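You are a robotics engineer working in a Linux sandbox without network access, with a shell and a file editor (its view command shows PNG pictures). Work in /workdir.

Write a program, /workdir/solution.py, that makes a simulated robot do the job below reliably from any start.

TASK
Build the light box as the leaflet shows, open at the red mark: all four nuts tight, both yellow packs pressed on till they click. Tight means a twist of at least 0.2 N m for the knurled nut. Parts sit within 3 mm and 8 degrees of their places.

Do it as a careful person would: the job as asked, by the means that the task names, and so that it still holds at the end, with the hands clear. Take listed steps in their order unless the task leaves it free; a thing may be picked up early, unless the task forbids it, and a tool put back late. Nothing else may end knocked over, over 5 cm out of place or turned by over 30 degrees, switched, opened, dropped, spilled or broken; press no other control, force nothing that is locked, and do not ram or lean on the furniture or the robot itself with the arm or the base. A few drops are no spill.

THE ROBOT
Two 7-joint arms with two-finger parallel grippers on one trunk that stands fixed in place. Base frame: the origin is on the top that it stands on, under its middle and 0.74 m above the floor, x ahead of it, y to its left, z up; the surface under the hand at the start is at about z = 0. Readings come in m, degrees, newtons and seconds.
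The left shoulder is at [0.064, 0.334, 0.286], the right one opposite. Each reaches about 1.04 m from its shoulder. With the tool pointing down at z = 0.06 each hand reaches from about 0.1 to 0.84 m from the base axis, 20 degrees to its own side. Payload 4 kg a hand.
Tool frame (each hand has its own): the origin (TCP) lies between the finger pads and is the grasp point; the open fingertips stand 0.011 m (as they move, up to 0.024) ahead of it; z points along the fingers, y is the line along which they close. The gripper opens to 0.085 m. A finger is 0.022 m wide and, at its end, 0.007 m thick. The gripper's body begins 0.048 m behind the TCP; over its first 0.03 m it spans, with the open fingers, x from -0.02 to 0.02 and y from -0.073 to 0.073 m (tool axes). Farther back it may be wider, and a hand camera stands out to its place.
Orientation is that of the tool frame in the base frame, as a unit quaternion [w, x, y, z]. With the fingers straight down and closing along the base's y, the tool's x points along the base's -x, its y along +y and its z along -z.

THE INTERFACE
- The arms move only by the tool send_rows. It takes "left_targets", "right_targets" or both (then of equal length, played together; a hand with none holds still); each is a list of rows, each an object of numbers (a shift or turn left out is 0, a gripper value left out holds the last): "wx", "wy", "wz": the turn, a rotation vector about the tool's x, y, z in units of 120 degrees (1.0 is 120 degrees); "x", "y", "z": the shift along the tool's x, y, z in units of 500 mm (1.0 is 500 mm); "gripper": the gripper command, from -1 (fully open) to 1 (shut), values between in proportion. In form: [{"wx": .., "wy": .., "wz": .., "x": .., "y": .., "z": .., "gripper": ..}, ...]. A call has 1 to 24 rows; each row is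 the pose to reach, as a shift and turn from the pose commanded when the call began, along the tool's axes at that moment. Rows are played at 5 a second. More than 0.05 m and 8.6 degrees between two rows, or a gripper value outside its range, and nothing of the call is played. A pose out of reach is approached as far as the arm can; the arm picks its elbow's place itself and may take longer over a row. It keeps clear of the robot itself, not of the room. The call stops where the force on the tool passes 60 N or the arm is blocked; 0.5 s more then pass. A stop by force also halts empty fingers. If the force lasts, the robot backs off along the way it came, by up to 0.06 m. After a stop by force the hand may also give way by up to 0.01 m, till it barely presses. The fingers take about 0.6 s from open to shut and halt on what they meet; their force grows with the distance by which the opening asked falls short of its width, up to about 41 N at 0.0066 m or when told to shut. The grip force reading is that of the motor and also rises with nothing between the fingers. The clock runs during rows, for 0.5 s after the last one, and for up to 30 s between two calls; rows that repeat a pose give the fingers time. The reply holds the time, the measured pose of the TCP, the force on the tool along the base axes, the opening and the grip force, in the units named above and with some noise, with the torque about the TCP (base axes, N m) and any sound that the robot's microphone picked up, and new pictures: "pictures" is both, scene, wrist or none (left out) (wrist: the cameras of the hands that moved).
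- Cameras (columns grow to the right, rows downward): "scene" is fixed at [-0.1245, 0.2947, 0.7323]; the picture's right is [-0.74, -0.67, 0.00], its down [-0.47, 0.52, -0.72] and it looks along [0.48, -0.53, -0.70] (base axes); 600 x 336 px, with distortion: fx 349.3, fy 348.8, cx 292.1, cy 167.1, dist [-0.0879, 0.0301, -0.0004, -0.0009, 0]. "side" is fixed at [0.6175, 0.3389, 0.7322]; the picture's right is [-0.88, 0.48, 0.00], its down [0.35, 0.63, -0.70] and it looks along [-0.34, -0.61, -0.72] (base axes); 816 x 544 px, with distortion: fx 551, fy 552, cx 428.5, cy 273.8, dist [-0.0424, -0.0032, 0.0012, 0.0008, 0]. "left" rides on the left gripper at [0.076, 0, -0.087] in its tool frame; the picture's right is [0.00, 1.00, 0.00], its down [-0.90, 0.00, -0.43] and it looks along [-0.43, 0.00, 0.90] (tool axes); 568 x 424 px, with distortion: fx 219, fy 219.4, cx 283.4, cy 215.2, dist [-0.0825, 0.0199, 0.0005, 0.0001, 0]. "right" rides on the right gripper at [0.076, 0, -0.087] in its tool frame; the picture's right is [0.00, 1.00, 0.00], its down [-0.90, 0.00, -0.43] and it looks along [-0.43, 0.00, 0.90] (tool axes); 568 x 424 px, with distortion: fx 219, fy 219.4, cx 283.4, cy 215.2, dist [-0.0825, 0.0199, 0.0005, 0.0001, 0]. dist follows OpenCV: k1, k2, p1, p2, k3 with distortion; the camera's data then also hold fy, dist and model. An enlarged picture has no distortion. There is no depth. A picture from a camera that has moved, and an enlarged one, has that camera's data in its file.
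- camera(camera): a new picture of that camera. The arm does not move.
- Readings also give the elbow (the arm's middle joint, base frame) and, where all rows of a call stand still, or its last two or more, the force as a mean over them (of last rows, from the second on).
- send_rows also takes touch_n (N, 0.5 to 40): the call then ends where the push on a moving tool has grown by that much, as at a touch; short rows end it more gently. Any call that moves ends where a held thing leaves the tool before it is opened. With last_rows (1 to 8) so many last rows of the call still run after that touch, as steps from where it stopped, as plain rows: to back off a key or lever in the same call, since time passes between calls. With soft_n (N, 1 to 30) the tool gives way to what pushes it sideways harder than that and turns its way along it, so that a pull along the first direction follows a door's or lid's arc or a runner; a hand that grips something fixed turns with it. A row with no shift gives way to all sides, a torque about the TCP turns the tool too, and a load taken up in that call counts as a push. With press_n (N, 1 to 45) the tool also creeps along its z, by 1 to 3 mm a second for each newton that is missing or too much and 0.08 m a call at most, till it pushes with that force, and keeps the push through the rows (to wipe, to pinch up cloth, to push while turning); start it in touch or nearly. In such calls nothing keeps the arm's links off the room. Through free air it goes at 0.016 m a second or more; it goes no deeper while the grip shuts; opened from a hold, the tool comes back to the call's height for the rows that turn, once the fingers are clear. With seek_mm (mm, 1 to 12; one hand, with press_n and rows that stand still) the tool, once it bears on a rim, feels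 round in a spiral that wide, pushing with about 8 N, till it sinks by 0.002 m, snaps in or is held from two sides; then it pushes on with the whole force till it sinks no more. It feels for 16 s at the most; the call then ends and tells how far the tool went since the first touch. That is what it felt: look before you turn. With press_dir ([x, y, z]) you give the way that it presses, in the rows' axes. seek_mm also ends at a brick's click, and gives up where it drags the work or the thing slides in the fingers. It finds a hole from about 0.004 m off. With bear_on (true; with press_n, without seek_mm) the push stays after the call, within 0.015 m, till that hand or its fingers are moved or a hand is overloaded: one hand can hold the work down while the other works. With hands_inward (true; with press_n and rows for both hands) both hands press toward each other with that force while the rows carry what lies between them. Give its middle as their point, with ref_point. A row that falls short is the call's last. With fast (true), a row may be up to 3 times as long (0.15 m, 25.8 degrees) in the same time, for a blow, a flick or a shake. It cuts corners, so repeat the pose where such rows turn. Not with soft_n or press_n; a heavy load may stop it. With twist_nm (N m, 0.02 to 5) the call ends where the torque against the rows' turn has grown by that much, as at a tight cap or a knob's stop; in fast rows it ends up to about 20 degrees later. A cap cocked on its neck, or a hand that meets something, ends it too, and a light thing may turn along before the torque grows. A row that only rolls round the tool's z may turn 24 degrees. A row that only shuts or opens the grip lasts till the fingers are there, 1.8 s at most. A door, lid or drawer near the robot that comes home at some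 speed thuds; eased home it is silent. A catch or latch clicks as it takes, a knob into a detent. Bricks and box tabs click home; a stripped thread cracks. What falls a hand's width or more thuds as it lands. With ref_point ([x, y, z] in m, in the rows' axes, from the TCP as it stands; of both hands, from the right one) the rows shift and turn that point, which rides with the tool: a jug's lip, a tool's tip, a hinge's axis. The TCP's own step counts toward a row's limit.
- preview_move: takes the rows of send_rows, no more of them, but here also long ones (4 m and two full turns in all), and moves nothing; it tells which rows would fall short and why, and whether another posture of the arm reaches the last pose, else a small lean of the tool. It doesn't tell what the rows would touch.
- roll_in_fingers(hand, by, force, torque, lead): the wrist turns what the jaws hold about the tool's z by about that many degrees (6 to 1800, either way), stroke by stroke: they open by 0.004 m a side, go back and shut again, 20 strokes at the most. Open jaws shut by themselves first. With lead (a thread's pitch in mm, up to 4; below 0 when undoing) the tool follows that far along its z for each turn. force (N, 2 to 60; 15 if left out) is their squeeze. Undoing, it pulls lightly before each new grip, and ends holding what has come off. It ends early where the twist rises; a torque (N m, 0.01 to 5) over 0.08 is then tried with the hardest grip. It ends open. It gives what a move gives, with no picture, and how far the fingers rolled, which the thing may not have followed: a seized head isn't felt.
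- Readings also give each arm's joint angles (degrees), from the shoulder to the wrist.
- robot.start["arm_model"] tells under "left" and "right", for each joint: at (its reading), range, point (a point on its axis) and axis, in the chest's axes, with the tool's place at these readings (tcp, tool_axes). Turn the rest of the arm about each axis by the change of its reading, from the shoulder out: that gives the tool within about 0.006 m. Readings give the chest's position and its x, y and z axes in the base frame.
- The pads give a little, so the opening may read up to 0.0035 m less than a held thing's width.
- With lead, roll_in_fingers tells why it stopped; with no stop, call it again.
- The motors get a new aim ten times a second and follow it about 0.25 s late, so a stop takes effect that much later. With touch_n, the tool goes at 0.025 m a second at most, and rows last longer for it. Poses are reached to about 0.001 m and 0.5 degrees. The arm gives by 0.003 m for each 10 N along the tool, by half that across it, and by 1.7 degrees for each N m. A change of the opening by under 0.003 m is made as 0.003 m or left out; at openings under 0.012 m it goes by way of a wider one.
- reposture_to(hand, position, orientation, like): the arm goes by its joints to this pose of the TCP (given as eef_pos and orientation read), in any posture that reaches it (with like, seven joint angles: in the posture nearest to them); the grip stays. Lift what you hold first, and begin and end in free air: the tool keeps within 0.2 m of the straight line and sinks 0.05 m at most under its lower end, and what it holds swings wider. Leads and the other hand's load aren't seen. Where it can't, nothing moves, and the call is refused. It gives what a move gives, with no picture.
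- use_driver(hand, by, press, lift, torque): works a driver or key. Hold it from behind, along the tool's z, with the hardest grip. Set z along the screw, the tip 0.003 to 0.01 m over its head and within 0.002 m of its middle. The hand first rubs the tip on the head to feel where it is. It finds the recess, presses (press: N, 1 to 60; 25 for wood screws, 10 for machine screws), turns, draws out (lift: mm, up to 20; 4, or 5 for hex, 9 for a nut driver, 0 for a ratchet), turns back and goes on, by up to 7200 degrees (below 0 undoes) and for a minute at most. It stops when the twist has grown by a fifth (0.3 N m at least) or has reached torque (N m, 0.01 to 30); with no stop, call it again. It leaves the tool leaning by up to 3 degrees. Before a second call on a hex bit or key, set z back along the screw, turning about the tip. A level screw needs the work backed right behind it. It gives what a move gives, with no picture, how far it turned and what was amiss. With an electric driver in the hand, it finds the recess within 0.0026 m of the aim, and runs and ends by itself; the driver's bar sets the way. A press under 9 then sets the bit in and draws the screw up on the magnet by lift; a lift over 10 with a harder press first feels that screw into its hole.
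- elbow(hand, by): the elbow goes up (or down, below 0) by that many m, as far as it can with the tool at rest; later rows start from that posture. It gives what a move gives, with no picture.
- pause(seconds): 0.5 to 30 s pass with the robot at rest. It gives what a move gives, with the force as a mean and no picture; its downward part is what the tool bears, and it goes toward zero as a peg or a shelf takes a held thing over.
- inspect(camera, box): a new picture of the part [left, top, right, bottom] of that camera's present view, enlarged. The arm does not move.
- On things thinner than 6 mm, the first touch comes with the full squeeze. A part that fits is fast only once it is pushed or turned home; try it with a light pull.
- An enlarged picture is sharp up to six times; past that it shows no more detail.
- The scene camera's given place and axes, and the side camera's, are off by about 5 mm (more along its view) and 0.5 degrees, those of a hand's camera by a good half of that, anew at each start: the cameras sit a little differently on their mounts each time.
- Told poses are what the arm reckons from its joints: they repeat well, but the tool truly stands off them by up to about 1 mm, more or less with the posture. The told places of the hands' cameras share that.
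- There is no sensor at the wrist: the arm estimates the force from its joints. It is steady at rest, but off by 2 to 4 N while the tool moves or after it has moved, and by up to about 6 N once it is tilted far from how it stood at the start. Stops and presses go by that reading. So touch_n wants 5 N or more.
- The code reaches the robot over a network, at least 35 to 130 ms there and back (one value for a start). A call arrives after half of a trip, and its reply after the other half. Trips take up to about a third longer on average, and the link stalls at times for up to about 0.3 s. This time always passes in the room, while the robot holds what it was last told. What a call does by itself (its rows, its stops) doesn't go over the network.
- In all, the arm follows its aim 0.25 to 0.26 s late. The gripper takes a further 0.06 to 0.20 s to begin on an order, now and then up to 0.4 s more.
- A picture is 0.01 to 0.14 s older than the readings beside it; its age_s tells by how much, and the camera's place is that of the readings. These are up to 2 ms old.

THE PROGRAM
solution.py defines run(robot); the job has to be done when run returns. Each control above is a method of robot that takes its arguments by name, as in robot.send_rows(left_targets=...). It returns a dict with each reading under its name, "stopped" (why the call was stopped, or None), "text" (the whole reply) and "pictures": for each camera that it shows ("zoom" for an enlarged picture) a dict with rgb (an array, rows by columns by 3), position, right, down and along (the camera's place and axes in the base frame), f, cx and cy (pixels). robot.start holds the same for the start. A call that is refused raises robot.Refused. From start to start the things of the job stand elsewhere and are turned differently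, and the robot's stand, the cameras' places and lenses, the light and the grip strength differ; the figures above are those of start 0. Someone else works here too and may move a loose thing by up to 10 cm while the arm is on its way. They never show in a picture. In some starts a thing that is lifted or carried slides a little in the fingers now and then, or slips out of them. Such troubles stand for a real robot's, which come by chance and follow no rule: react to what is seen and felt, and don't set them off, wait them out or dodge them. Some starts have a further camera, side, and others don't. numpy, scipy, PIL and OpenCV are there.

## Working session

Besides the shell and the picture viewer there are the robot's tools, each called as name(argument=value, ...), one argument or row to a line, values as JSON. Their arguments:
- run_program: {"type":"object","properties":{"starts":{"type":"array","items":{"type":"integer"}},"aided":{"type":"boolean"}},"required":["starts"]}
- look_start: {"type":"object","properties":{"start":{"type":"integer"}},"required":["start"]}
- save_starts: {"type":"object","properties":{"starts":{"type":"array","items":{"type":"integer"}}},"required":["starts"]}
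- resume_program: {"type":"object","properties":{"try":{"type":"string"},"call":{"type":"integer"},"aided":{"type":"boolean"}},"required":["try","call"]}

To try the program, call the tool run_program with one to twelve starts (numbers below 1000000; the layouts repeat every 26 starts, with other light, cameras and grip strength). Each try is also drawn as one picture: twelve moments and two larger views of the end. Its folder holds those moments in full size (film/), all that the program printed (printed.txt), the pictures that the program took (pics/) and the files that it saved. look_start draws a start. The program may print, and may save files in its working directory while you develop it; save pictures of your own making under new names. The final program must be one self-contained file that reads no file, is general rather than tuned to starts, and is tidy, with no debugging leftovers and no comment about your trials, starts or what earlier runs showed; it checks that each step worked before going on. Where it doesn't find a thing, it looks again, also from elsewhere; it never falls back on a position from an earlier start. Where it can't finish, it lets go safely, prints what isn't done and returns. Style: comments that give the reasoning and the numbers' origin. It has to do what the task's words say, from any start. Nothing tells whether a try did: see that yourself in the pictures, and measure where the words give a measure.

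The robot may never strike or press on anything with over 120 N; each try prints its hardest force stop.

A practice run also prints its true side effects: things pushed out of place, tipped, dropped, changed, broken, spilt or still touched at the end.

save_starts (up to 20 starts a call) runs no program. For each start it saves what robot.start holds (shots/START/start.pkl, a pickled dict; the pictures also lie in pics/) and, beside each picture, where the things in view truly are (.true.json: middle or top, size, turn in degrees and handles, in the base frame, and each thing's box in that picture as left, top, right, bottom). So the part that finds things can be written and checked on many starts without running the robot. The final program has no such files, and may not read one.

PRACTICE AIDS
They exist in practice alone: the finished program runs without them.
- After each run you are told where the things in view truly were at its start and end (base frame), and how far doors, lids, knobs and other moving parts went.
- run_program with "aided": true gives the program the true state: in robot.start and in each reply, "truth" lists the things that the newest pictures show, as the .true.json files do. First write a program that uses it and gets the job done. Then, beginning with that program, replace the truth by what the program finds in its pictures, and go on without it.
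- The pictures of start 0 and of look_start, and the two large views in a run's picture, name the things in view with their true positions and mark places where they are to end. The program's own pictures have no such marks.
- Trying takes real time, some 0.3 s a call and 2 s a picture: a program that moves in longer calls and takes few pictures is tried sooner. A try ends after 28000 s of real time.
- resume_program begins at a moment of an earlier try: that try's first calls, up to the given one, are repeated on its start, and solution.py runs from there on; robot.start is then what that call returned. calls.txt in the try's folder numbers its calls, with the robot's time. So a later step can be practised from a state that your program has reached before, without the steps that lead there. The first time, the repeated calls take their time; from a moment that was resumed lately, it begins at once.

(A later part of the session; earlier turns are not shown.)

```bash
cd /workdir && ls -la . src dev && cat build.sh resume.sh && wc -l src/* && cat src/00* src/10* src/20*
```

```text
.:
total 96
drwxr-xr-x 10 agent agent  4096 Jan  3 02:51 .
drwxr-xr-x 22 root  root   4096 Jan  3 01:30 ..
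drwxr-xr-x  2 agent agent  4096 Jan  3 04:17 __pycache__
-rwxr-xr-x  1 agent agent   177 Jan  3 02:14 build.sh
drwxr-xr-x  2 agent agent  4096 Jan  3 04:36 dev
drwxr-xr-x  2 agent agent  4096 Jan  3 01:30 pics
-rwxr-xr-x  1 agent agent   299 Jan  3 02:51 resume.sh
drwxr-xr-x 39 agent agent  4096 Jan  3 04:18 runs
drwxr-xr-x 28 agent agent  4096 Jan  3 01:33 shots
-rw-r--r--  1 agent agent 42254 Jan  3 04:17 solution.py
drwxr-xr-x  2 agent agent  4096 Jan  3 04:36 src
drwxr-xr-x  3 agent agent  4096 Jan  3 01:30 start0
drwxr-xr-x  2 agent agent  4096 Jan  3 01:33 view

dev:
total 148
drwxr-xr-x  2 agent agent  4096 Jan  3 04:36 .
drwxr-xr-x 10 agent agent  4096 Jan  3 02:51 ..
-rw-r--r--  1 agent agent  2292 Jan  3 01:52 colstat.py
-rw-r--r--  1 agent agent   279 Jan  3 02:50 fits.py
-rw-r--r--  1 agent agent   649 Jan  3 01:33 layouts.py
-rw-r--r--  1 agent agent 21423 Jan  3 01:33 layouts.txt
-rw-r--r--  1 agent agent  3713 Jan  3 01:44 lib0.py
-rw-r--r--  1 agent agent  4714 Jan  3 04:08 log.py
-rw-r--r--  1 agent agent   692 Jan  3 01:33 sheet.py
-rw-r--r--  1 agent agent   929 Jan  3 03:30 steps.py
-rw-r--r--  1 agent agent   660 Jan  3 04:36 sv.py
-rw-r--r--  1 agent agent  1471 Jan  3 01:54 t_cal.py
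-rw-r--r--  1 agent agent   985 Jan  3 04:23 t_det.py
-rw-r--r--  1 agent agent  1445 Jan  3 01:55 t_dims.py
-rw-r--r--  1 agent agent  3459 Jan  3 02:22 t_dims2.py
-rw-r--r--  1 agent agent  1704 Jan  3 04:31 t_plan.py
-rw-r--r--  1 agent agent   965 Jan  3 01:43 topdown.py
-rw-r--r--  1 agent agent  3454 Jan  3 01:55 util.py
-rw-r--r--  1 agent agent  2050 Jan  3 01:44 x1.py
-rw-r--r--  1 agent agent   828 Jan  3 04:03 x10.py
-rw-r--r--  1 agent agent   338 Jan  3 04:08 x11.py
-rw-r--r--  1 agent agent   544 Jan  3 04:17 x12.py
-rw-r--r--  1 agent agent  1787 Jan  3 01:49 x2.py
-rw-r--r--  1 agent agent  4099 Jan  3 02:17 x3.py
-rw-r--r--  1 agent agent  1259 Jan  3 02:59 x4.py
-rw-r--r--  1 agent agent  1272 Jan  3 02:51 x5.py
-rw-r--r--  1 agent agent  1111 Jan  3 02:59 x6.py
-rw-r--r--  1 agent agent  2278 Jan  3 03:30 x7.py
-rw-r--r--  1 agent agent  1157 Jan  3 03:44 x8.py
-rw-r--r--  1 agent agent  1326 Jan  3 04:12 x9.py

src:
total 72
drwxr-xr-x  2 agent agent  4096 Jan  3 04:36 .
drwxr-xr-x 10 agent agent  4096 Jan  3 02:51 ..
-rw-r--r--  1 agent agent  1781 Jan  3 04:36 10_base.py
-rw-r--r--  1 agent agent  2834 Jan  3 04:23 20_shapes.py
-rw-r--r--  1 agent agent  7480 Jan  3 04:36 25_parts.py
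-rw-r--r--  1 agent agent  8998 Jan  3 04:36 30_vision.py
-rw-r--r--  1 agent agent  5249 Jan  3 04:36 40_arm.py
-rw-r--r--  1 agent agent  7903 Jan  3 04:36 50_scene.py
-rw-r--r--  1 agent agent  6023 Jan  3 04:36 60_plan.py
-rw-r--r--  1 agent agent 10245 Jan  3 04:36 70_job.py
#!/bin/bash
# build.sh [dev files...] : src/*.py + the given files -> solution.py
cat /workdir/src/*.py "$@" > /workdir/solution.py && python -m py_compile /workdir/solution.py
#!/bin/bash
# resume.sh RUNDIR CALL devfiles...
python - "$1" "$2" > /tmp/resume.py <<'P'
import sys,base64,zlib
print("\nRESUME=%r"%base64.b64encode(zlib.compress(open(f'/workdir/runs/{sys.argv[1]}/ck/{sys.argv[2]}.pkl','rb').read())).decode())
P
shift; shift
/workdir/build.sh /tmp/resume.py "$@"
   78 src/10_base.py
   71 src/20_shapes.py
  157 src/25_parts.py
  182 src/30_vision.py
  115 src/40_arm.py
  157 src/50_scene.py
  115 src/60_plan.py
  199 src/70_job.py
 1074 total
import cv2
import numpy as np
from scipy import fft
from scipy.ndimage import distance_transform_edt
from scipy.optimize import least_squares
from scipy.spatial.transform import Rotation

MM = 0.001
UP = np.array([0.0, 0.0, 1.0])


class Trouble(Exception):
    """A step went wrong in a way that its caller may try again."""


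# ---------------------------------------------------------------- geometry

def frame(p=(0, 0, 0), R=None):
    T = np.eye(4)
    T[:3, 3] = p
    if R is not None:
        T[:3, :3] = R
    return T


def rot(axis, degrees):
    return frame(R=Rotation.from_euler(axis, degrees, degrees=True).as_matrix())


def flat(x, y, z, yaw):
    return frame((x, y, z)) @ rot("z", yaw)


def shifted(T, d):
    return frame(d) @ T


def inv(T):
    return frame(-T[:3, :3].T @ T[:3, 3], T[:3, :3].T)


def apply(T, P):
    return np.asarray(P, float) @ T[:3, :3].T + T[:3, 3]


def twist(v):
    """Six numbers (shift in m, rotation vector in rad) as a frame."""
    return frame(v[:3], Rotation.from_rotvec(v[3:]).as_matrix())


def untwist(T):
    return np.r_[T[:3, 3], Rotation.from_matrix(T[:3, :3]).as_rotvec()]


def yaw_of(T):
    return np.degrees(np.arctan2(T[1, 0], T[0, 0]))


def wrap(angle, period=360.0):
    return (angle + period / 2) % period - period / 2


def apart(A, B):
    return np.linalg.norm(A[:2, 3] - B[:2, 3])


def unit(v):
    return v / np.maximum(np.linalg.norm(v, axis=-1, keepdims=True), 1e-12)


def hand_pose(p, yaw, lean=0.0):
    """Fingers down, the hand camera on the side that yaw points to; lean tips
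    the wrist toward the camera's side, about the line along which the jaws close."""
    return flat(*p, yaw) @ rot("y", lean) @ rot("x", 180)


def lean_of(T):
    return np.degrees(np.arctan2(-T[2, 0], -T[2, 2]))


# ---------------------------------------------------------------- shapes

def rectangle(lx, ly, x=0.0, y=0.0):
    return np.array([(-1, -1), (1, -1), (1, 1), (-1, 1)]) * [lx / 2, ly / 2] + [x, y]


def circle(diameter, x=0.0, y=0.0, n=24):
    a = np.arange(n) * 2 * np.pi / n
    return np.c_[np.cos(a), np.sin(a)] * diameter / 2 + [x, y]


class Solid:
    """An upright convex prism; it hides what is behind it and must not be run into."""

    def __init__(self, outline, z0, z1):
        side = np.roll(outline, -1, 0) - outline
        out = unit(np.c_[side[:, 1], -side[:, 0], np.zeros(len(side))])
        self.normals = np.vstack([out, UP, -UP])
        self.offsets = np.r_[(out[:, :2] * outline).sum(1), z1, -z0]
        self.corners = np.array([(x, y, z) for x, y in outline for z in (z0, z1)])

    def distance(self, P):
        return (P @ self.normals.T - self.offsets).max(-1)

    def hides(self, eye, P, grow):
        start = self.normals @ eye - self.offsets - grow
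        rate = (P - eye) @ self.normals.T
        t = -start / np.where(np.abs(rate) < 1e-9, 1e-9, rate)
        enter = np.where(rate < 0, t, -np.inf).max(1)
        leave = np.where(rate >= 0, t, np.inf).min(1)
        return (enter < leave) & (enter < 1) & (leave > 0)


class Shape:
    """A part as solids and as points along its edges, each with the edge's
    direction and the normals of the two faces that meet there.  The origin is
    the middle of the underside, x runs along the length."""

    def __init__(self):
        self.solids = []
        self.points = np.zeros((0, 4, 3))

    def edge(self, a, b, face1, face2, step):
        a, b = np.array(a, float), np.array(b, float)
        n = max(1, round(np.linalg.norm(b - a) / step))
        new = [(a + (b - a) * (i + 0.5) / n, unit(b - a), face1, face2) for i in range(n)]
        self.points = np.concatenate([self.points, np.array(new, float)])
        return self

    def rim(self, outline, z, step, up=1, out=1):
        """The edge round a top (up=1) or bottom face; out=-1 for a hole, 0 for a print."""
        for a, b in zip(outline, np.roll(outline, -1, 0)):
            side = unit(np.array([b[1] - a[1], a[0] - b[0], 0])) * out if out else UP
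            self.edge([*a, z], [*b, z], UP * up, side, step)
        return self

    def solid(self, outline, z0, z1):
        self.solids.append(Solid(outline, z0, z1))
        return self

    def sides(self, outline, z0, z1, step):
        faces = Solid(outline, z0, z1).normals[:-2]
        for i, corner in enumerate(outline):
            self.edge([*corner, z0], [*corner, z1], faces[i], faces[i - 1], step)
        return self

    def block(self, outline, z0, z1, step):
        self.solid(outline, z0, z1).rim(outline, z1, step).rim(outline, z0, step, up=-1)
        return self.sides(outline, z0, z1, step)cat: 'src/00*': No such file or directory
```

```bash
cd /workdir && cat src/25* src/30*
```

```text
# Sizes were measured in enlarged pictures, heights also by touch.  Edges are a little
# rounded, so that a block's outline looks half a millimetre smaller than the block.
ROUNDED = 0.5 * MM
PLATE, RECESS_FLOOR, ROD_TOP = 14 * MM, 8 * MM, 156 * MM
POST_TOP, RAIL_TOP, BAR_TOP = 124 * MM, 132 * MM, 144 * MM
RODS = rectangle(180 * MM, 130 * MM)


def box_shape(length, width, height, step):
    return Shape().block(rectangle(length - ROUNDED, width - ROUNDED), 0, height, step)


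def round_shape(diameter, z0, z1, chamfer=0.0):
    side, low, high = circle(diameter, n=48), z0 + chamfer, z1 - chamfer
    shape = Shape().solid(side, z0, high).sides(side, low, high, 2 * MM)
    return shape.rim(circle(diameter - 2 * chamfer, n=48), z1, 5 * MM).rim(side, low, 5 * MM, up=-1)


def pack_shape(length=50 * MM, width=22 * MM, height=20 * MM, r=2.5 * MM):
    """The pack's edges are so round that only its silhouette is sharp."""
    shape = Shape().solid(rectangle(length - r, width - r), r / 2, height - r / 2)
    inner = rectangle(length - 2 * r, width - 2 * r)
    for a, b in zip(inner, np.roll(inner, -1, 0)):
        side = unit(np.array([b[1] - a[1], a[0] - b[0], 0]))
        for z, up in ((height - r, UP), (r, -UP)):
            faces = [side * np.cos(t) + up * np.sin(t) for t in np.linspace(0, np.pi / 2, 7)]
            for f, g in zip(faces, faces[1:]):
                out = unit(f + g) * r
                shape.edge(np.r_[a, z] + out, np.r_[b, z] + out, f, g, np.linalg.norm(b - a) / 16)
    return shape


def plate_shape():
    shape = box_shape(0.21, 0.16, PLATE, 6 * MM)
    for x, y in RODS:
        shape.solid(rectangle(8 * MM, 8 * MM, x, y), 0, ROD_TOP)
    return shape


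def rods_shape(places):
    """The rods' threaded ends: 6 mm thick, chamfered to 4 mm."""
    shape = Shape()
    for x, y in places:
        thread = circle(6 * MM, x, y)
        shape.solid(thread, 0, ROD_TOP - 1.5 * MM).sides(thread, POST_TOP, ROD_TOP - 1.5 * MM, MM)
        shape.rim(circle(4 * MM, x, y), ROD_TOP, MM)
    return shape


def post_shape():
    half, groove, core, height = 12 * MM, 2.25 * MM, 7.6 * MM, 110 * MM
    side = np.array([(-half, -half), (-groove, -half), (-groove, -core), (groove, -core), (groove, -half)])
    section = np.vstack([side @ rot("z", -a)[:2, :2] for a in (0, 90, 180, 270)])
    shape = Shape().solid(rectangle(2 * half, 2 * half), 0, height)
    shape.rim(section, height, 1.5 * MM).rim(rectangle(8.7 * MM, 8.7 * MM), height, 1.5 * MM, out=-1)
    shape.rim(section, 0, 1.5 * MM, up=-1)
    faces = shape.solids[0].normals[:4]
    for i in range(4):
        for k, other in ((0, faces[i - 1]), (1, faces[i]), (4, faces[i])):
            shape.edge([*section[5 * i + k], 0], [*section[5 * i + k], height], faces[i], other, 6 * MM)
    return shape


def panel_shape(length, height=108 * MM):
    """Seen edge on, a panel shows its length only by its short edges, so these get more points."""
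    shape = box_shape(length, 3.3 * MM, height, 3 * MM)
    for x in (-1, 1):
        for z, up in ((0, -UP), (height, UP)):
            end = x * (length - ROUNDED) / 2
            shape.edge([end, -MM, z], [end, MM, z], up, [x, 0, 0], 0.25 * MM)
    return shape


def strip_shape(length, height):
    shape = box_shape(length, 24 * MM, height, 3 * MM)
    for x in (-1, 1):
        shape.rim(circle(8 * MM, x * (length / 2 - 12 * MM), n=16), height, MM, out=-1)
    return shape


def bar_shape():
    shape = strip_shape(204 * MM, 12 * MM)
    for x in (-1, 1):
        shape.rim(rectangle(8 * MM, 8 * MM, x * 12 * MM), 12 * MM, MM, out=0)
    return shape


def nut_shape():
    return round_shape(26 * MM, 4 * MM, 16 * MM).rim(circle(8 * MM, n=16), 16 * MM, MM, out=-1)


# Colours as mean and spread of log red/green, log green/blue and log green, each less that of
# the wooden table, which takes out the camera's cast and gain.  Measured over many pictures.
COLOURS = {"wood": ((0.02, 0.03, -0.15), (0.06, 0.06, 0.6)),
           "mark": ((0.64, -0.22, -0.55), (0.25, 0.12, 0.5)),
           "base": ((-0.29, -0.19, 0.2), (0.05, 0.05, 0.5)),
           "puck": ((-0.11, -0.15, 0.05), (0.04, 0.05, 0.45)),
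           "post": ((-0.16, -0.29, -0.1), (0.06, 0.06, 0.6)),
           "backdrop": ((-0.33, -0.46, -0.85), (0.08, 0.08, 0.5)),
           "diffuser": ((-0.15, -0.27, -0.25), (0.07, 0.1, 0.6)),
           "rail": ((0.55, 0.15, -0.45), (0.18, 0.25, 0.6)),
           "light bar": ((-0.16, -0.29, -0.85), (0.06, 0.07, 0.5)),
           "nut": ((-0.02, 0.38, -0.05), (0.13, 0.15, 0.7)),
           "pack": ((0.05, 0.95, -0.2), (0.15, 0.35, 0.7))}


class Kind:
    """A kind of part.  It looks the same after a turn by symmetry (a fine step stands for round)
    and may stand at the heights in feet: on its holder or on the table.  The jaws open by spare
    a side and take it bite below its top, at one of the grips (offset along it, turn)."""

    def __init__(self, name, shape, size, symmetry, feet=(0,), bite=0, spare=0, grips=((0, 0),)):
        self.name, self.shape, self.symmetry, self.grips = name, shape, symmetry, grips
        self.length, self.width, self.height = np.array(size) * MM
        self.feet, self.bite, self.spare = np.array(feet) * MM, bite * MM, spare * MM
        self.round = symmetry < 90
        self.outline = circle(self.width) if self.round else rectangle(self.length, self.width)
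        self.corners = Solid(rectangle(self.length, self.width), 0, self.height).corners
        # Points just inside the part: from any side they show its colour.
        self.skin = np.c_[np.vstack([self.outline * 0.6, self.outline * 0.4]),
                          [self.height - min(self.height / 8, 0.012)] * 2 * len(self.outline)]

    def span(self, grasp):
        """How wide the part is between the jaws."""
        return self.length if abs(grasp[0, 1]) > 0.7 else self.width

    def opening(self, grasp):
        return self.span(grasp) + 2 * self.spare

    def grasp(self, lean=0, offset=0, turn=0):
        """The hand in the part's frame.  It leans about a point 8 mm behind the fingertips,
        which goes up so that the corners of the 22 mm wide fingers come no lower."""
        a = np.radians(lean)
        pads = hand_pose([offset * MM, 0, self.height - self.bite + (8 * np.cos(a) + 11 * abs(np.sin(a))) * MM], turn, lean)
        return pads @ frame([0, 0, 8 * MM - tips_ahead(self.span(pads))])


BASE = Kind("base", plate_shape(), (210, 160, 14), 180)
PUCK = Kind("puck", round_shape(0.05, 0, 0.024, MM), (50, 50, 24), 15, bite=15, spare=7)
POST = Kind("post", post_shape(), (24, 24, 110), 90, (10, 0), bite=26, spare=7)
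BACKDROP = Kind("backdrop", panel_shape(0.164), (164, 3, 108), 180, (5,), bite=28, spare=12, grips=[(20, 0)])
DIFFUSER = Kind("diffuser", panel_shape(0.114), (114, 3, 108), 180, (5,), bite=28, spare=12)
RAIL = Kind("rail", strip_shape(0.154, 0.008), (154, 24, 8), 180, (12, 0), bite=7.5, spare=5)
BAR = Kind("light bar", bar_shape(), (204, 24, 12), 180, (12, 0), bite=10, spare=5,
           grips=[(offset, 0) for offset in (0, -20, 20, -42, 42)])
NUT = Kind("nut", nut_shape(), (26, 26, 16), 15, bite=13, spare=6)
PACK = Kind("pack", pack_shape(), (50, 22, 20), 180, bite=14, spare=6, grips=[(0, 0), (0, 90)])
PANELS = BACKDROP, DIFFUSER
RECESS = Shape().rim(circle(51.5 * MM, n=48), PLATE, 5 * MM, out=-1)
SLOT = Shape().solid(rectangle(0.18, 0.04), -0.005, 0.022)


class Thing:
    def __init__(self, kind, pose):
        self.kind, self.pose = kind, pose


# ---------------------------------------------------------------- pictures

class View:
    """A picture with its camera.  mount is the measured error of the told camera place."""

    def __init__(self, picture, mount=np.eye(4), blockers=()):
        self.rgb = np.asarray(picture["rgb"], np.float32)
        self.size = np.array(self.rgb.shape[1::-1])
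        self.focal = np.array([picture["f"], picture.get("fy", picture["f"])])
        self.centre = np.array([picture["cx"], picture["cy"]])
        self.dist = picture.get("dist", np.zeros(5))
        axes = np.array([picture[k] for k in ("right", "down", "along")]).T
        self.told = frame(picture["position"], Rotation.from_matrix(axes).as_matrix())
        self.mount, self.blockers = mount, list(blockers)
        self._slopes = {}

    @property
    def pose(self):
        return self.told @ self.mount

    def project(self, P):
        Q = apply(inv(self.pose), P)
        depth = np.maximum(Q[..., 2], 1e-6)
        # The lens formula folds back far outside the picture, so clip there.
        x, y = np.clip(Q[..., 0] / depth, -2.2, 2.2), np.clip(Q[..., 1] / depth, -2.2, 2.2)
        k1, k2, p1, p2 = self.dist[:4]
        r = x * x + y * y
        g = 1 + k1 * r + k2 * r * r
        return np.stack([x * g + 2 * p1 * x * y + p2 * (r + 2 * x * x),
                         y * g + p1 * (r + 2 * y * y) + 2 * p2 * x * y], -1) * self.focal + self.centre

    def shows(self, P, others=(), border=4):
        uv = self.project(P)
        seen = ((uv > border) & (uv < self.size - 1 - border)).all(-1)
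        eye = self.pose[:3, 3]
        for shape, T, grow in [(s, T, 1.5 * MM) for s, T in self.blockers] + list(others):
            back = inv(T)
            for solid in shape.solids:
                seen[seen] = ~solid.hides(apply(back, eye), apply(back, P[seen]), grow)
        return seen

    def slopes(self, level):
        """Gradients of brightness and of two colour ratios at 1/2**level of the size.
        Ratios don't change in a shadow, so they count more than brightness."""
        if level not in self._slopes:
            small = cv2.GaussianBlur(self.rgb, (0, 0), 0.8)
            for _ in range(level):
                small = cv2.pyrDown(small)
            r, g, b = np.moveaxis(np.log(small + 20), -1, 0)
            layers = np.dstack([g, 2.5 * (r - g), 2 * (g - b)])
            self._slopes[level] = np.stack([cv2.Sobel(layers, cv2.CV_32F, *d, scale=1 / 8)
                                            for d in ((1, 0), (0, 1))], -1)
        return self._slopes[level]


def sample(image, uv):
    flat_uv = np.float32(uv).reshape(len(uv), -1, 2)
    got = cv2.remap(image, flat_uv[..., 0], flat_uv[..., 1], cv2.INTER_LINEAR, borderMode=cv2.BORDER_REPLICATE)
    return got.reshape(uv.shape[:-1] + image.shape[2:])


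def outline_in(view, shape, T, axes, others):
    """The shape's visible edge points: pixels, edge normals, and how the pixels
    move with each of the given twists of the shape."""
    P, along, face1, face2 = np.moveaxis(shape.points, 1, 0)
    ray = unit(apply(inv(T), view.pose[:3, 3]) - P)
    a, b, bend = (face1 * ray).sum(1), (face2 * ray).sum(1), (face1 * face2).sum(1)
    # The facets of a round side show no edge except along its silhouette.
    keep = np.where((bend > 0.9) & (bend < 0.9999), a * b < 0, np.maximum(a, b) > 0.02)
    keep &= np.abs((along * ray).sum(1)) < 0.985
    P, along = P[keep], along[keep]
    keep = view.shows(apply(T, P), [(shape, T, -0.6 * MM)] + [(s, S, 1 * MM) for s, S in others])
    P, along = P[keep], along[keep]
    uv = view.project(apply(T, P))
    tangent = unit(view.project(apply(T, P + along * 1e-4)) - uv)
    moves = [(view.project(apply(T @ twist(a * 1e-4), P)) - uv) / 1e-4 for a in axes]
    return uv, tangent[:, ::-1] * [1, -1], np.stack(moves, -1)


def edge_strength(view, level, uv, normal):
    """0 to 1: how clearly an edge with this normal runs through each pixel."""
    slopes = view.slopes(level)
    at = np.clip(np.rint(uv / 2 ** level).astype(int), 0, np.array(slopes.shape[1::-1]) - 1)
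    g = slopes[at[..., 1], at[..., 0]]
    nx, ny = np.float32(normal[..., :1]), np.float32(normal[..., 1:])
    across = np.sqrt(((g[..., 0] * nx + g[..., 1] * ny) ** 2).sum(-1))
    along = np.sqrt(((g[..., 1] * nx - g[..., 0] * ny) ** 2).sum(-1))
    net = np.maximum(across - along, 0)
    return net / (net + 0.06)


def nearest_edges(view, uv, normal, reach):
    """For each point the sub-pixel distance to the best edge across it, and whether there is one."""
    steps = np.arange(-reach - 1.5, reach + 1.6, 0.5)
    tangent = normal[:, ::-1] * [1, -1]
    line = uv[:, None] + steps[:, None] * normal[:, None]
    profile = sum(sample(view.rgb, line + t * tangent[:, None]) for t in (-2, -1, 0, 1, 2)) / 5
    change = profile[:, 4:] + profile[:, 3:-1] - profile[:, 1:-3] - profile[:, :-4]
    slope = np.linalg.norm(change, axis=-1) / 3
    left, mid, right = slope[:, :-2], slope[:, 1:-1], slope[:, 2:]
    steps = steps[3:-3]
    merit = np.where((mid >= left) & (mid > right), np.sqrt(mid), 0) * np.exp(-0.7 * (steps / reach) ** 2)
    i, k = np.arange(len(uv)), merit.argmax(1)
    a, b, c = left[i, k], mid[i, k], right[i, k]
    offset = steps[k] + 0.25 * (a - c) / np.minimum(a - 2 * b + c, -1e-6)
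    # Grain gives slopes of about one grey level a pixel.
    return offset, (merit[i, k] > 0) & (b > 2.0 + 0.008 * profile.mean((1, 2)))


X, Y, Z, ROLL, PITCH, YAW = np.eye(6)
DEG = np.radians(1)


class Fit:
    """quality is the share of the visible edge points that lie on an edge; hold is the
    mean square of how far these move with each freedom, which says how well it is fixed."""

    def __init__(self, pose, quality=0.0, hold=None):
        self.pose, self.quality, self.hold = pose, quality, hold


def search(views, shape, T, freedom, others):
    """Coarse-to-fine search of the pose over the ranges in freedom; the few best poses."""
    axes, ranges = np.array([a for a, _ in freedom]), np.array([r for _, r in freedom])
    seen = [(v,) + outline_in(v, shape, T, axes, others) for v in views]
    seen = [(v, uv[::k], n[::k], J[::k]) for v, uv, n, J in seen if len(uv) for k in [1 + len(uv) // 160]]
    if not seen:
        return []
    pixels = np.sqrt(np.mean(np.concatenate([(J ** 2).sum(1) for _, _, _, J in seen]), 0))
    level = 0
    while level < 4 and np.prod(2 * np.ceil(ranges * pixels / 2 ** level / 1.5) + 1) > 5000:
        level += 1
    step = 1.5 * 2 ** level / pixels
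    grid = [np.linspace(-r, r, 2 * int(np.ceil(r / s)) + 1) * (r > 0.4 * s) for r, s in zip(ranges, step)]
    tries = np.stack(np.meshgrid(*[np.unique(g) for g in grid]), -1).reshape(-1, len(axes))
    around = np.stack(np.meshgrid(*[(-1, 0, 1)] * len(axes)), -1).reshape(-1, len(axes))
    while True:
        score = sum(edge_strength(v, level, uv + np.einsum("nik,mk->mni", J, tries), n).sum(1)
                    for v, uv, n, J in seen)
        best = []
        for k in np.argsort(-score)[:300]:
            if len(best) < 6 and all(np.abs((tries[k] - b) / step).max() > 1.6 for b in best):
                best.append(tries[k])
        if level == 0:
            return [T @ twist(b @ axes) for b in best[:3]]
        level, step = level - 1, step / 2
        tries = np.concatenate([b + around * step for b in best])


def refine(views, shape, T, freedom, others):
    axes, ranges = np.array([a for a, _ in freedom]), np.array([r for _, r in freedom])
    for reach in (4, 3, 2.5, 2, 2):
        rows = [(np.einsum("ni,nik->nk", n, J),) + nearest_edges(v, uv, n, reach)
                for v in views for uv, n, J in [outline_in(v, shape, T, axes, others)] if len(uv)]
        if not rows:
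            return Fit(T)
        A, offset, found = (np.concatenate(c) for c in zip(*rows))
        move = np.zeros(len(axes))
        for _ in range(4):
            w = found / (1 + ((offset - A @ move) / (0.3 * reach)) ** 2) ** 2
            # The weak prior keeps a freedom that the picture says nothing about where it was.
            move = np.linalg.solve((A.T * w) @ A + np.diag(9 / ranges ** 2), (A.T * w) @ offset)
        T = T @ twist(move @ axes)
    # The few extra points in the divisor keep a mostly hidden shape from scoring well.
    return Fit(T, np.sum(found & (np.abs(offset - A @ move) < 1.2)) / (len(offset) + 2), (A.T * w) @ A / (w.sum() + 2))


def fit(views, shape, T, freedom, others=()):
    """Lay a shape's edges on those in the pictures.  freedom lists (twist, range) in the shape's own axes."""
    fits = [refine(views, shape, S, freedom, others) for S in search(views, shape, T, freedom, others)]
    return max(fits, key=lambda f: f.quality, default=Fit(T))


def on_table(reach, turn=0.0):
    return [(X, reach), (Y, reach)] + ([(YAW, turn * DEG)] if turn else [])


def about(T, freedom):
    """Twists given in the frame T, as twists in the frame that T is given in."""
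    return [(untwist(T @ twist(a * 1e-4) @ inv(T)) / 1e-4, r) for a, r in freedom]
```

```bash
cd /workdir && cat src/40* src/50*
```

```text
# ---------------------------------------------------------------- the arm

# From the arm model: the right shoulder, and the lengths of upper arm, forearm and wrist to TCP.
SHOULDER = np.array([0.06, -0.33, 0.286])
UPPER_ARM, FOREARM, HAND_LENGTH = 0.4208, 0.3143, 0.3095
OPEN = 0.085


def azimuth(p):
    return np.degrees(np.arctan2(p[1] - SHOULDER[1], p[0] - SHOULDER[0]))


def posture(T, side=1):
    """Joint angles for a hand pose with the elbow up, in the upright plane through
    shoulder and wrist, where it can't swing into the wall.  side is -1 for the left arm."""
    wrist = T[:3, 3] - HAND_LENGTH * T[:3, 2] - SHOULDER * [1, side, 1]
    heading, d = np.degrees(np.arctan2(wrist[1], wrist[0])), np.linalg.norm(wrist)

    def angle(p, q, opposite):
        return np.degrees(np.arccos(np.clip((p * p + q * q - opposite ** 2) / (2 * p * q), -1, 1)))

    elbow = 180 - angle(UPPER_ARM, FOREARM, d)
    shoulder = np.degrees(np.arccos(wrist[2] / d)) - angle(UPPER_ARM, d, FOREARM)
    rest = inv(rot("z", heading) @ rot("y", shoulder + elbow)) @ T @ rot("z", 180)
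    a, b, c = Rotation.from_matrix(rest[:3, :3]).as_euler("ZYZ", degrees=True)
    if abs(a) > 90:
        a, b, c = wrap(a + 180), -b, wrap(c + 180)
    return np.array([heading * side, shoulder, 0, elbow, -a * side, b, -c * side])


def links(q):
    """Elbow and hand frames of the right arm in such a posture."""
    elbow = frame(SHOULDER) @ rot("z", q[0]) @ rot("y", q[1]) @ frame(UP * UPPER_ARM)
    wrist = elbow @ rot("y", q[3]) @ frame(UP * FOREARM) @ rot("z", -q[4]) @ rot("y", q[5])
    return elbow, wrist @ frame(UP * HAND_LENGTH) @ rot("z", 180 - q[6])


def tips_ahead(opening):
    """How far the fingertips stand ahead of the TCP: 11 mm when open, 24 mm when shut, on 57 mm links."""
    return 0.011 + 0.057 * (np.sqrt(1 - (0.64 - (OPEN - opening) / 0.114) ** 2) - 0.768)


def hand_balls(opening):
    """The hand as balls (x, y, z, radius in the tool frame), sized from pictures of it."""
    h, t = opening / 2 / MM, tips_ahead(opening) / MM
    half = [(x, h + 3.5, t - z, 4) for x in (-7, 0, 7) for z in (4, 12, 22, 32)]
    half += [(x, h + y, t - z, 9) for x in (-6, 6) for y, z in ((10, 42), (20, 54))]
    half += [(0, 50 + h / 4, -55, 14), (0, 50 + h / 4, -78, 14), (0, 30, -62, 21)]
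    half += [(-42, 8, -112, 24), (55, 25, -175, 30)]
    axis = [(0, 0, -z, 42) for z in (92, 120, 150)] + [(0, 0, -z, 50) for z in (190, 230, 270, 310)]
    return np.array(half + [(x, -y, z, r) for x, y, z, r in half] + axis + [(52, 0, -112, 18), (82, 0, -98, 23)]) * MM


class Dropped(Trouble):
    """The held part has left the jaws."""


class Arm:
    """The right arm.  Rows count from the pose last commanded, which is kept as aim."""

    def __init__(self, robot):
        self.robot, self.state = robot, dict(robot.start)
        self.aim = self.pose
        self.holding = None  # the width of what the jaws hold
        self.heard = ""

    def call(self, control, aim=None, **arguments):
        try:
            reply = getattr(self.robot, control)(**arguments)
        except self.robot.Refused as refusal:
            raise Trouble(f"{control} was refused: {refusal}")
        self.state.update(reply)
        self.heard += " ".join(line for line in reply["text"].splitlines() if line.startswith("heard"))
        self.aim = self.pose if reply["stopped"] or aim is None else aim
        if self.holding and self.opening < min(self.holding / 3, self.holding - 2 * MM):
            self.holding = None
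            raise Dropped("the part slipped out of the jaws")
        return reply["stopped"]

    @property
    def pose(self):
        w, x, y, z = self.state["right_orientation"]
        return frame(self.state["right_eef_pos"], Rotation.from_quat([x, y, z, w]).as_matrix())

    @property
    def opening(self):
        return self.state["right_grip_width"]

    def reposture(self, T, hand="right"):
        x, y, z, w = Rotation.from_matrix(T[:3, :3]).as_quat().tolist()
        return self.call("reposture_to", T if hand == "right" else self.aim, hand=hand, position=T[:3, 3].tolist(),
                         orientation=[w, x, y, z], like=posture(T, 1 if hand == "right" else -1).tolist())

    def play(self, poses, **options):
        rows = [dict(zip(("x", "y", "z", "wx", "wy", "wz"),
                         (untwist(inv(self.aim) @ T) / np.repeat([0.5, 120 * DEG], 3)).tolist())) for T in poses]
        return self.call("send_rows", None if "press_n" in options else poses[-1], right_targets=rows, **options)

    def move(self, T, step=0.02, **options):
        """A straight line to T, step metres (or four times as many radians) a row."""
        start = self.aim
        way = untwist(inv(start) @ T)
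        n = max(1, int(np.ceil(max(np.linalg.norm(way[:3]), np.linalg.norm(way[3:]) / 4) / step)))
        poses = [start @ twist(way * (i + 1) / n) for i in range(n)]
        for i in range(0, n, 24):
            stopped = self.play(poses[i:i + 24], **options)
            if stopped:
                return stopped
        return None

    def grip(self, opening):
        self.holding = None
        self.call("send_rows", self.aim, right_targets=[{"gripper": float(np.clip(1 - 2 * opening / OPEN, -1, 1))}])


# ---------------------------------------------------------------- finding things

CELL = 2 * MM
TABLE = np.stack(np.meshgrid(np.arange(384) * CELL - 0.04, np.arange(640) * CELL - 0.82, [0.0], indexing="ij"), -1)[:, :, 0]


def tints(rgb):
    r, g, b = np.moveaxis(np.log(rgb + 6), -1, 0)
    return np.stack([r - g, g - b, g], -1)


def wood_tint(view):
    """The table's colour: the median of the bright, tan pixels over the work place."""
    P = TABLE[70:270:4, 200:460:4].reshape(-1, 3)
    t = tints(sample(view.rgb, view.project(P[view.shows(P)]))[:, None])[:, 0]
    return np.median(t[(t[:, 0] > 0.05) & (t[:, 0] < 0.5) & (t[:, 1] > 0.15) & (t[:, 1] < 0.8) & (t[:, 2] > 4.2)], 0)


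def likeness(rgb, wood, colour):
    mean, spread = COLOURS[colour]
    return np.float32(np.exp(-0.5 * (((tints(rgb) - wood - mean) / spread) ** 2).sum(-1)))


def colour_at(views, wood, colour, P, others=()):
    """How well the colour fits at these points, as a mean over the views that show them."""
    got = [likeness(sample(v.rgb, v.project(Q)), wood, colour) for v in views
           for Q in [P[v.shows(P, [(s, T, 2 * MM) for s, T in others])]] if len(Q)]
    return np.concatenate(got).mean() if got else 0.0


def covered(view, bodies, grow):
    """A mask of the pixels that these bodies cover, grow pixels wider."""
    mask = np.zeros(view.rgb.shape[:2], np.uint8)
    for shape, T in bodies:
        for solid in shape.solids:
            cv2.fillConvexPoly(mask, cv2.convexHull(np.int32(np.rint(view.project(apply(T, solid.corners))))), 1)
    return np.float32(cv2.dilate(mask, np.ones((2 * grow + 1,) * 2)))


def laid_out(view, image, P):
    """The image's values where the points P show, and 0 outside of it."""
    uv = np.float32(view.project(P))
    return cv2.remap(np.float32(image), uv[..., 0], uv[..., 1], cv2.INTER_LINEAR)


def overlay(views, wood, kind, foot, others):
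    """All views laid on the plane of the part's top, where only things of that height
    agree: edges (strength and doubled angle as a complex number), and the part's colour."""
    edges, paint, total, most = 0, 0, 0, 1e-9
    P = TABLE + UP * (foot + kind.height)
    for view in views:
        clear = laid_out(view, 1 - covered(view, view.blockers + others, 2), P)
        weight = cv2.erode(clear, np.ones((3, 3))) / ((P - view.pose[:3, 3]) ** 2).sum(-1) ** 2
        layers = laid_out(view, tints(cv2.GaussianBlur(view.rgb, (0, 0), 0.6) + 14) * [2.5, 2, 1], P)
        slope = sum(cv2.Sobel(layers, cv2.CV_32F, *d, scale=1 / 8) * k for d, k in (((0, 1), 1), ((1, 0), 1j)))
        tensor = (slope ** 2).sum(-1)
        edges += weight * tensor / (np.abs(tensor) + 0.05 ** 2)
        paint += weight * laid_out(view, likeness(view.rgb, wood, kind.name), TABLE + UP * (foot + kind.skin[0, 2]))
        total, most = total + weight, np.maximum(most, weight)
    # What one view alone shows may be at any height, so it counts half.
    return edges / (total + most), paint / (total + most)


def sightings(views, wood, kind, foot, others, count):
    """Poses where the outline of the part's top lies on edges and holds its colour, best first."""
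    edges, paint = (fft.fft2(np.complex64(m)) for m in overlay(views, wood, kind, foot, others))
    rim = np.moveaxis(Shape().rim(kind.outline, 0, CELL / 2).points, 1, 0)
    step = min(np.degrees(3 * CELL / kind.length), 15)
    best, best_yaw = np.zeros(edges.shape), np.zeros(edges.shape)

    def matched(spectrum, P, values):
        pattern = np.zeros(spectrum.shape, np.complex64)
        np.add.at(pattern, tuple(np.rint(P[:, :2] / CELL).astype(int).T), values / len(P))
        return np.maximum(fft.ifft2(spectrum * np.conj(fft.fft2(pattern))).real, 0)

    for yaw in [0] if kind.round else np.arange(0, kind.symmetry, step):
        T = rot("z", yaw)
        normal = apply(T, rim[3]) @ [1, 1j, 0]
        inside = np.vstack([apply(T, rim[0]) * k for k in (0.4, 0.55, 0.7)])
        score = matched(edges, apply(T, rim[0]), normal ** 2) * matched(paint, inside, 1.0)
        best, best_yaw = np.maximum(best, score), np.where(score > best, yaw, best_yaw)
    peaks = np.argwhere((best == cv2.dilate(best, np.ones((9, 9)))) & (best > 0.015))
    peaks = sorted(map(tuple, peaks), key=lambda at: -best[at])[:count]
    return [flat(*TABLE[at][:2], foot, best_yaw[at]) for at in peaks]


def standing(kind, reach, turn):
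    """The freedom of a loose part; a panel also leans in its slot."""
    lean = about(frame(UP * kind.height), [(ROLL, 3 * DEG)]) if kind in PANELS else []
    return on_table(reach, 0 if kind.round else turn) + lean


def overlap(a, b):
    """Whether the middle line of one thing runs through the other."""
    def inside(p, q):
        line = apply(inv(q.pose) @ p.pose, np.outer(np.linspace(-0.4, 0.4, 17), [p.kind.length, 0, 0]))
        return ((np.abs(line[:, :2]) < [q.kind.length / 2 + 4 * MM, q.kind.width / 2 + 8 * MM]).all(1)).any()
    return inside(a, b) or inside(b, a)


def rated(views, wood, kind, T, freedom, others):
    """The part fitted near T.  In many pictures real parts scored over 0.75 and look-alikes under 0.7."""
    found = fit(views, kind.shape, T, freedom, list(others) + [(SLOT, T)] * (kind in PANELS))
    found.quality *= min(colour_at(views, wood, kind.name, apply(found.pose, kind.skin), others) / 0.2, 1)
    return found


def detect(views, wood, kind, count, known):
    """Up to count parts of a kind that are none of the known things."""
    others = [(t.kind.shape, t.pose) for t in known]
    fits = []
    for foot in kind.feet:
        for T in sightings(views, wood, kind, foot, others, count + 4):
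            P = apply(T, kind.skin)
            near = sorted(views, key=lambda v: np.linalg.norm(v.pose[:3, 3] - P[0]) / (v.shows(P).mean() + 1e-3))
            fits.append(rated(near[:3], wood, kind, T, standing(kind, 6 * MM, 3), others))
    things = []
    for found in sorted(fits, key=lambda f: -f.quality):
        thing = Thing(kind, found.pose)
        if found.quality > 0.68 and not any(overlap(thing, t) for t in known + things):
            things.append(thing)
    return things[:count]


class Clutter:
    """Wall, leaflet and whatever else stands around: all the space through which
    no view shows the table or a known body.  That errs on the large side."""
    STEP = 3 * CELL

    def __init__(self, views, wood, bodies):
        floor, levels = TABLE[::3, ::3], np.arange(60) * self.STEP
        free = np.zeros((len(levels),) + floor.shape[:2], bool)
        votes = np.zeros(floor.shape[:2])
        for view in views:
            table = cv2.erode(np.float32(likeness(view.rgb, wood, "wood") > 0.2), np.ones((3, 3)))
            known, clear = covered(view, bodies, 4), 1 - covered(view, view.blockers, 3)
            free |= np.array([laid_out(view, np.maximum(table, known) * clear, floor + UP * z) > 0.5 for z in levels])
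            votes += laid_out(view, (2 * table - 1) * (1 - known) * clear, floor)
        # Nothing hangs over the table, so above a free place all is free.  Specks are noise.
        height = np.uint8((~np.logical_or.accumulate(free)).sum(0))
        height = cv2.morphologyEx(cv2.medianBlur(height, 5), cv2.MORPH_CLOSE, np.ones((3, 3)))
        solid = height[..., None] > np.arange(len(levels))
        self.gaps = (distance_transform_edt(~solid) - distance_transform_edt(solid)) * self.STEP
        self.bare = distance_transform_edt((votes > 0) & (height == 0)) * self.STEP
        self.wall = np.median([floor[0, row.argmax(), 1] for row in height == 0 if row.any()])

    def cells(self, P):
        return tuple(np.clip(np.rint((P - TABLE[0, 0]) / self.STEP).astype(int), 0, np.array(self.gaps.shape) - 1).T)

    def distance(self, P):
        return self.gaps[self.cells(P)]

    def bare_table(self, P):
        """How far the bare table reaches round these points."""
        return self.bare[self.cells(P)[:2]]
```

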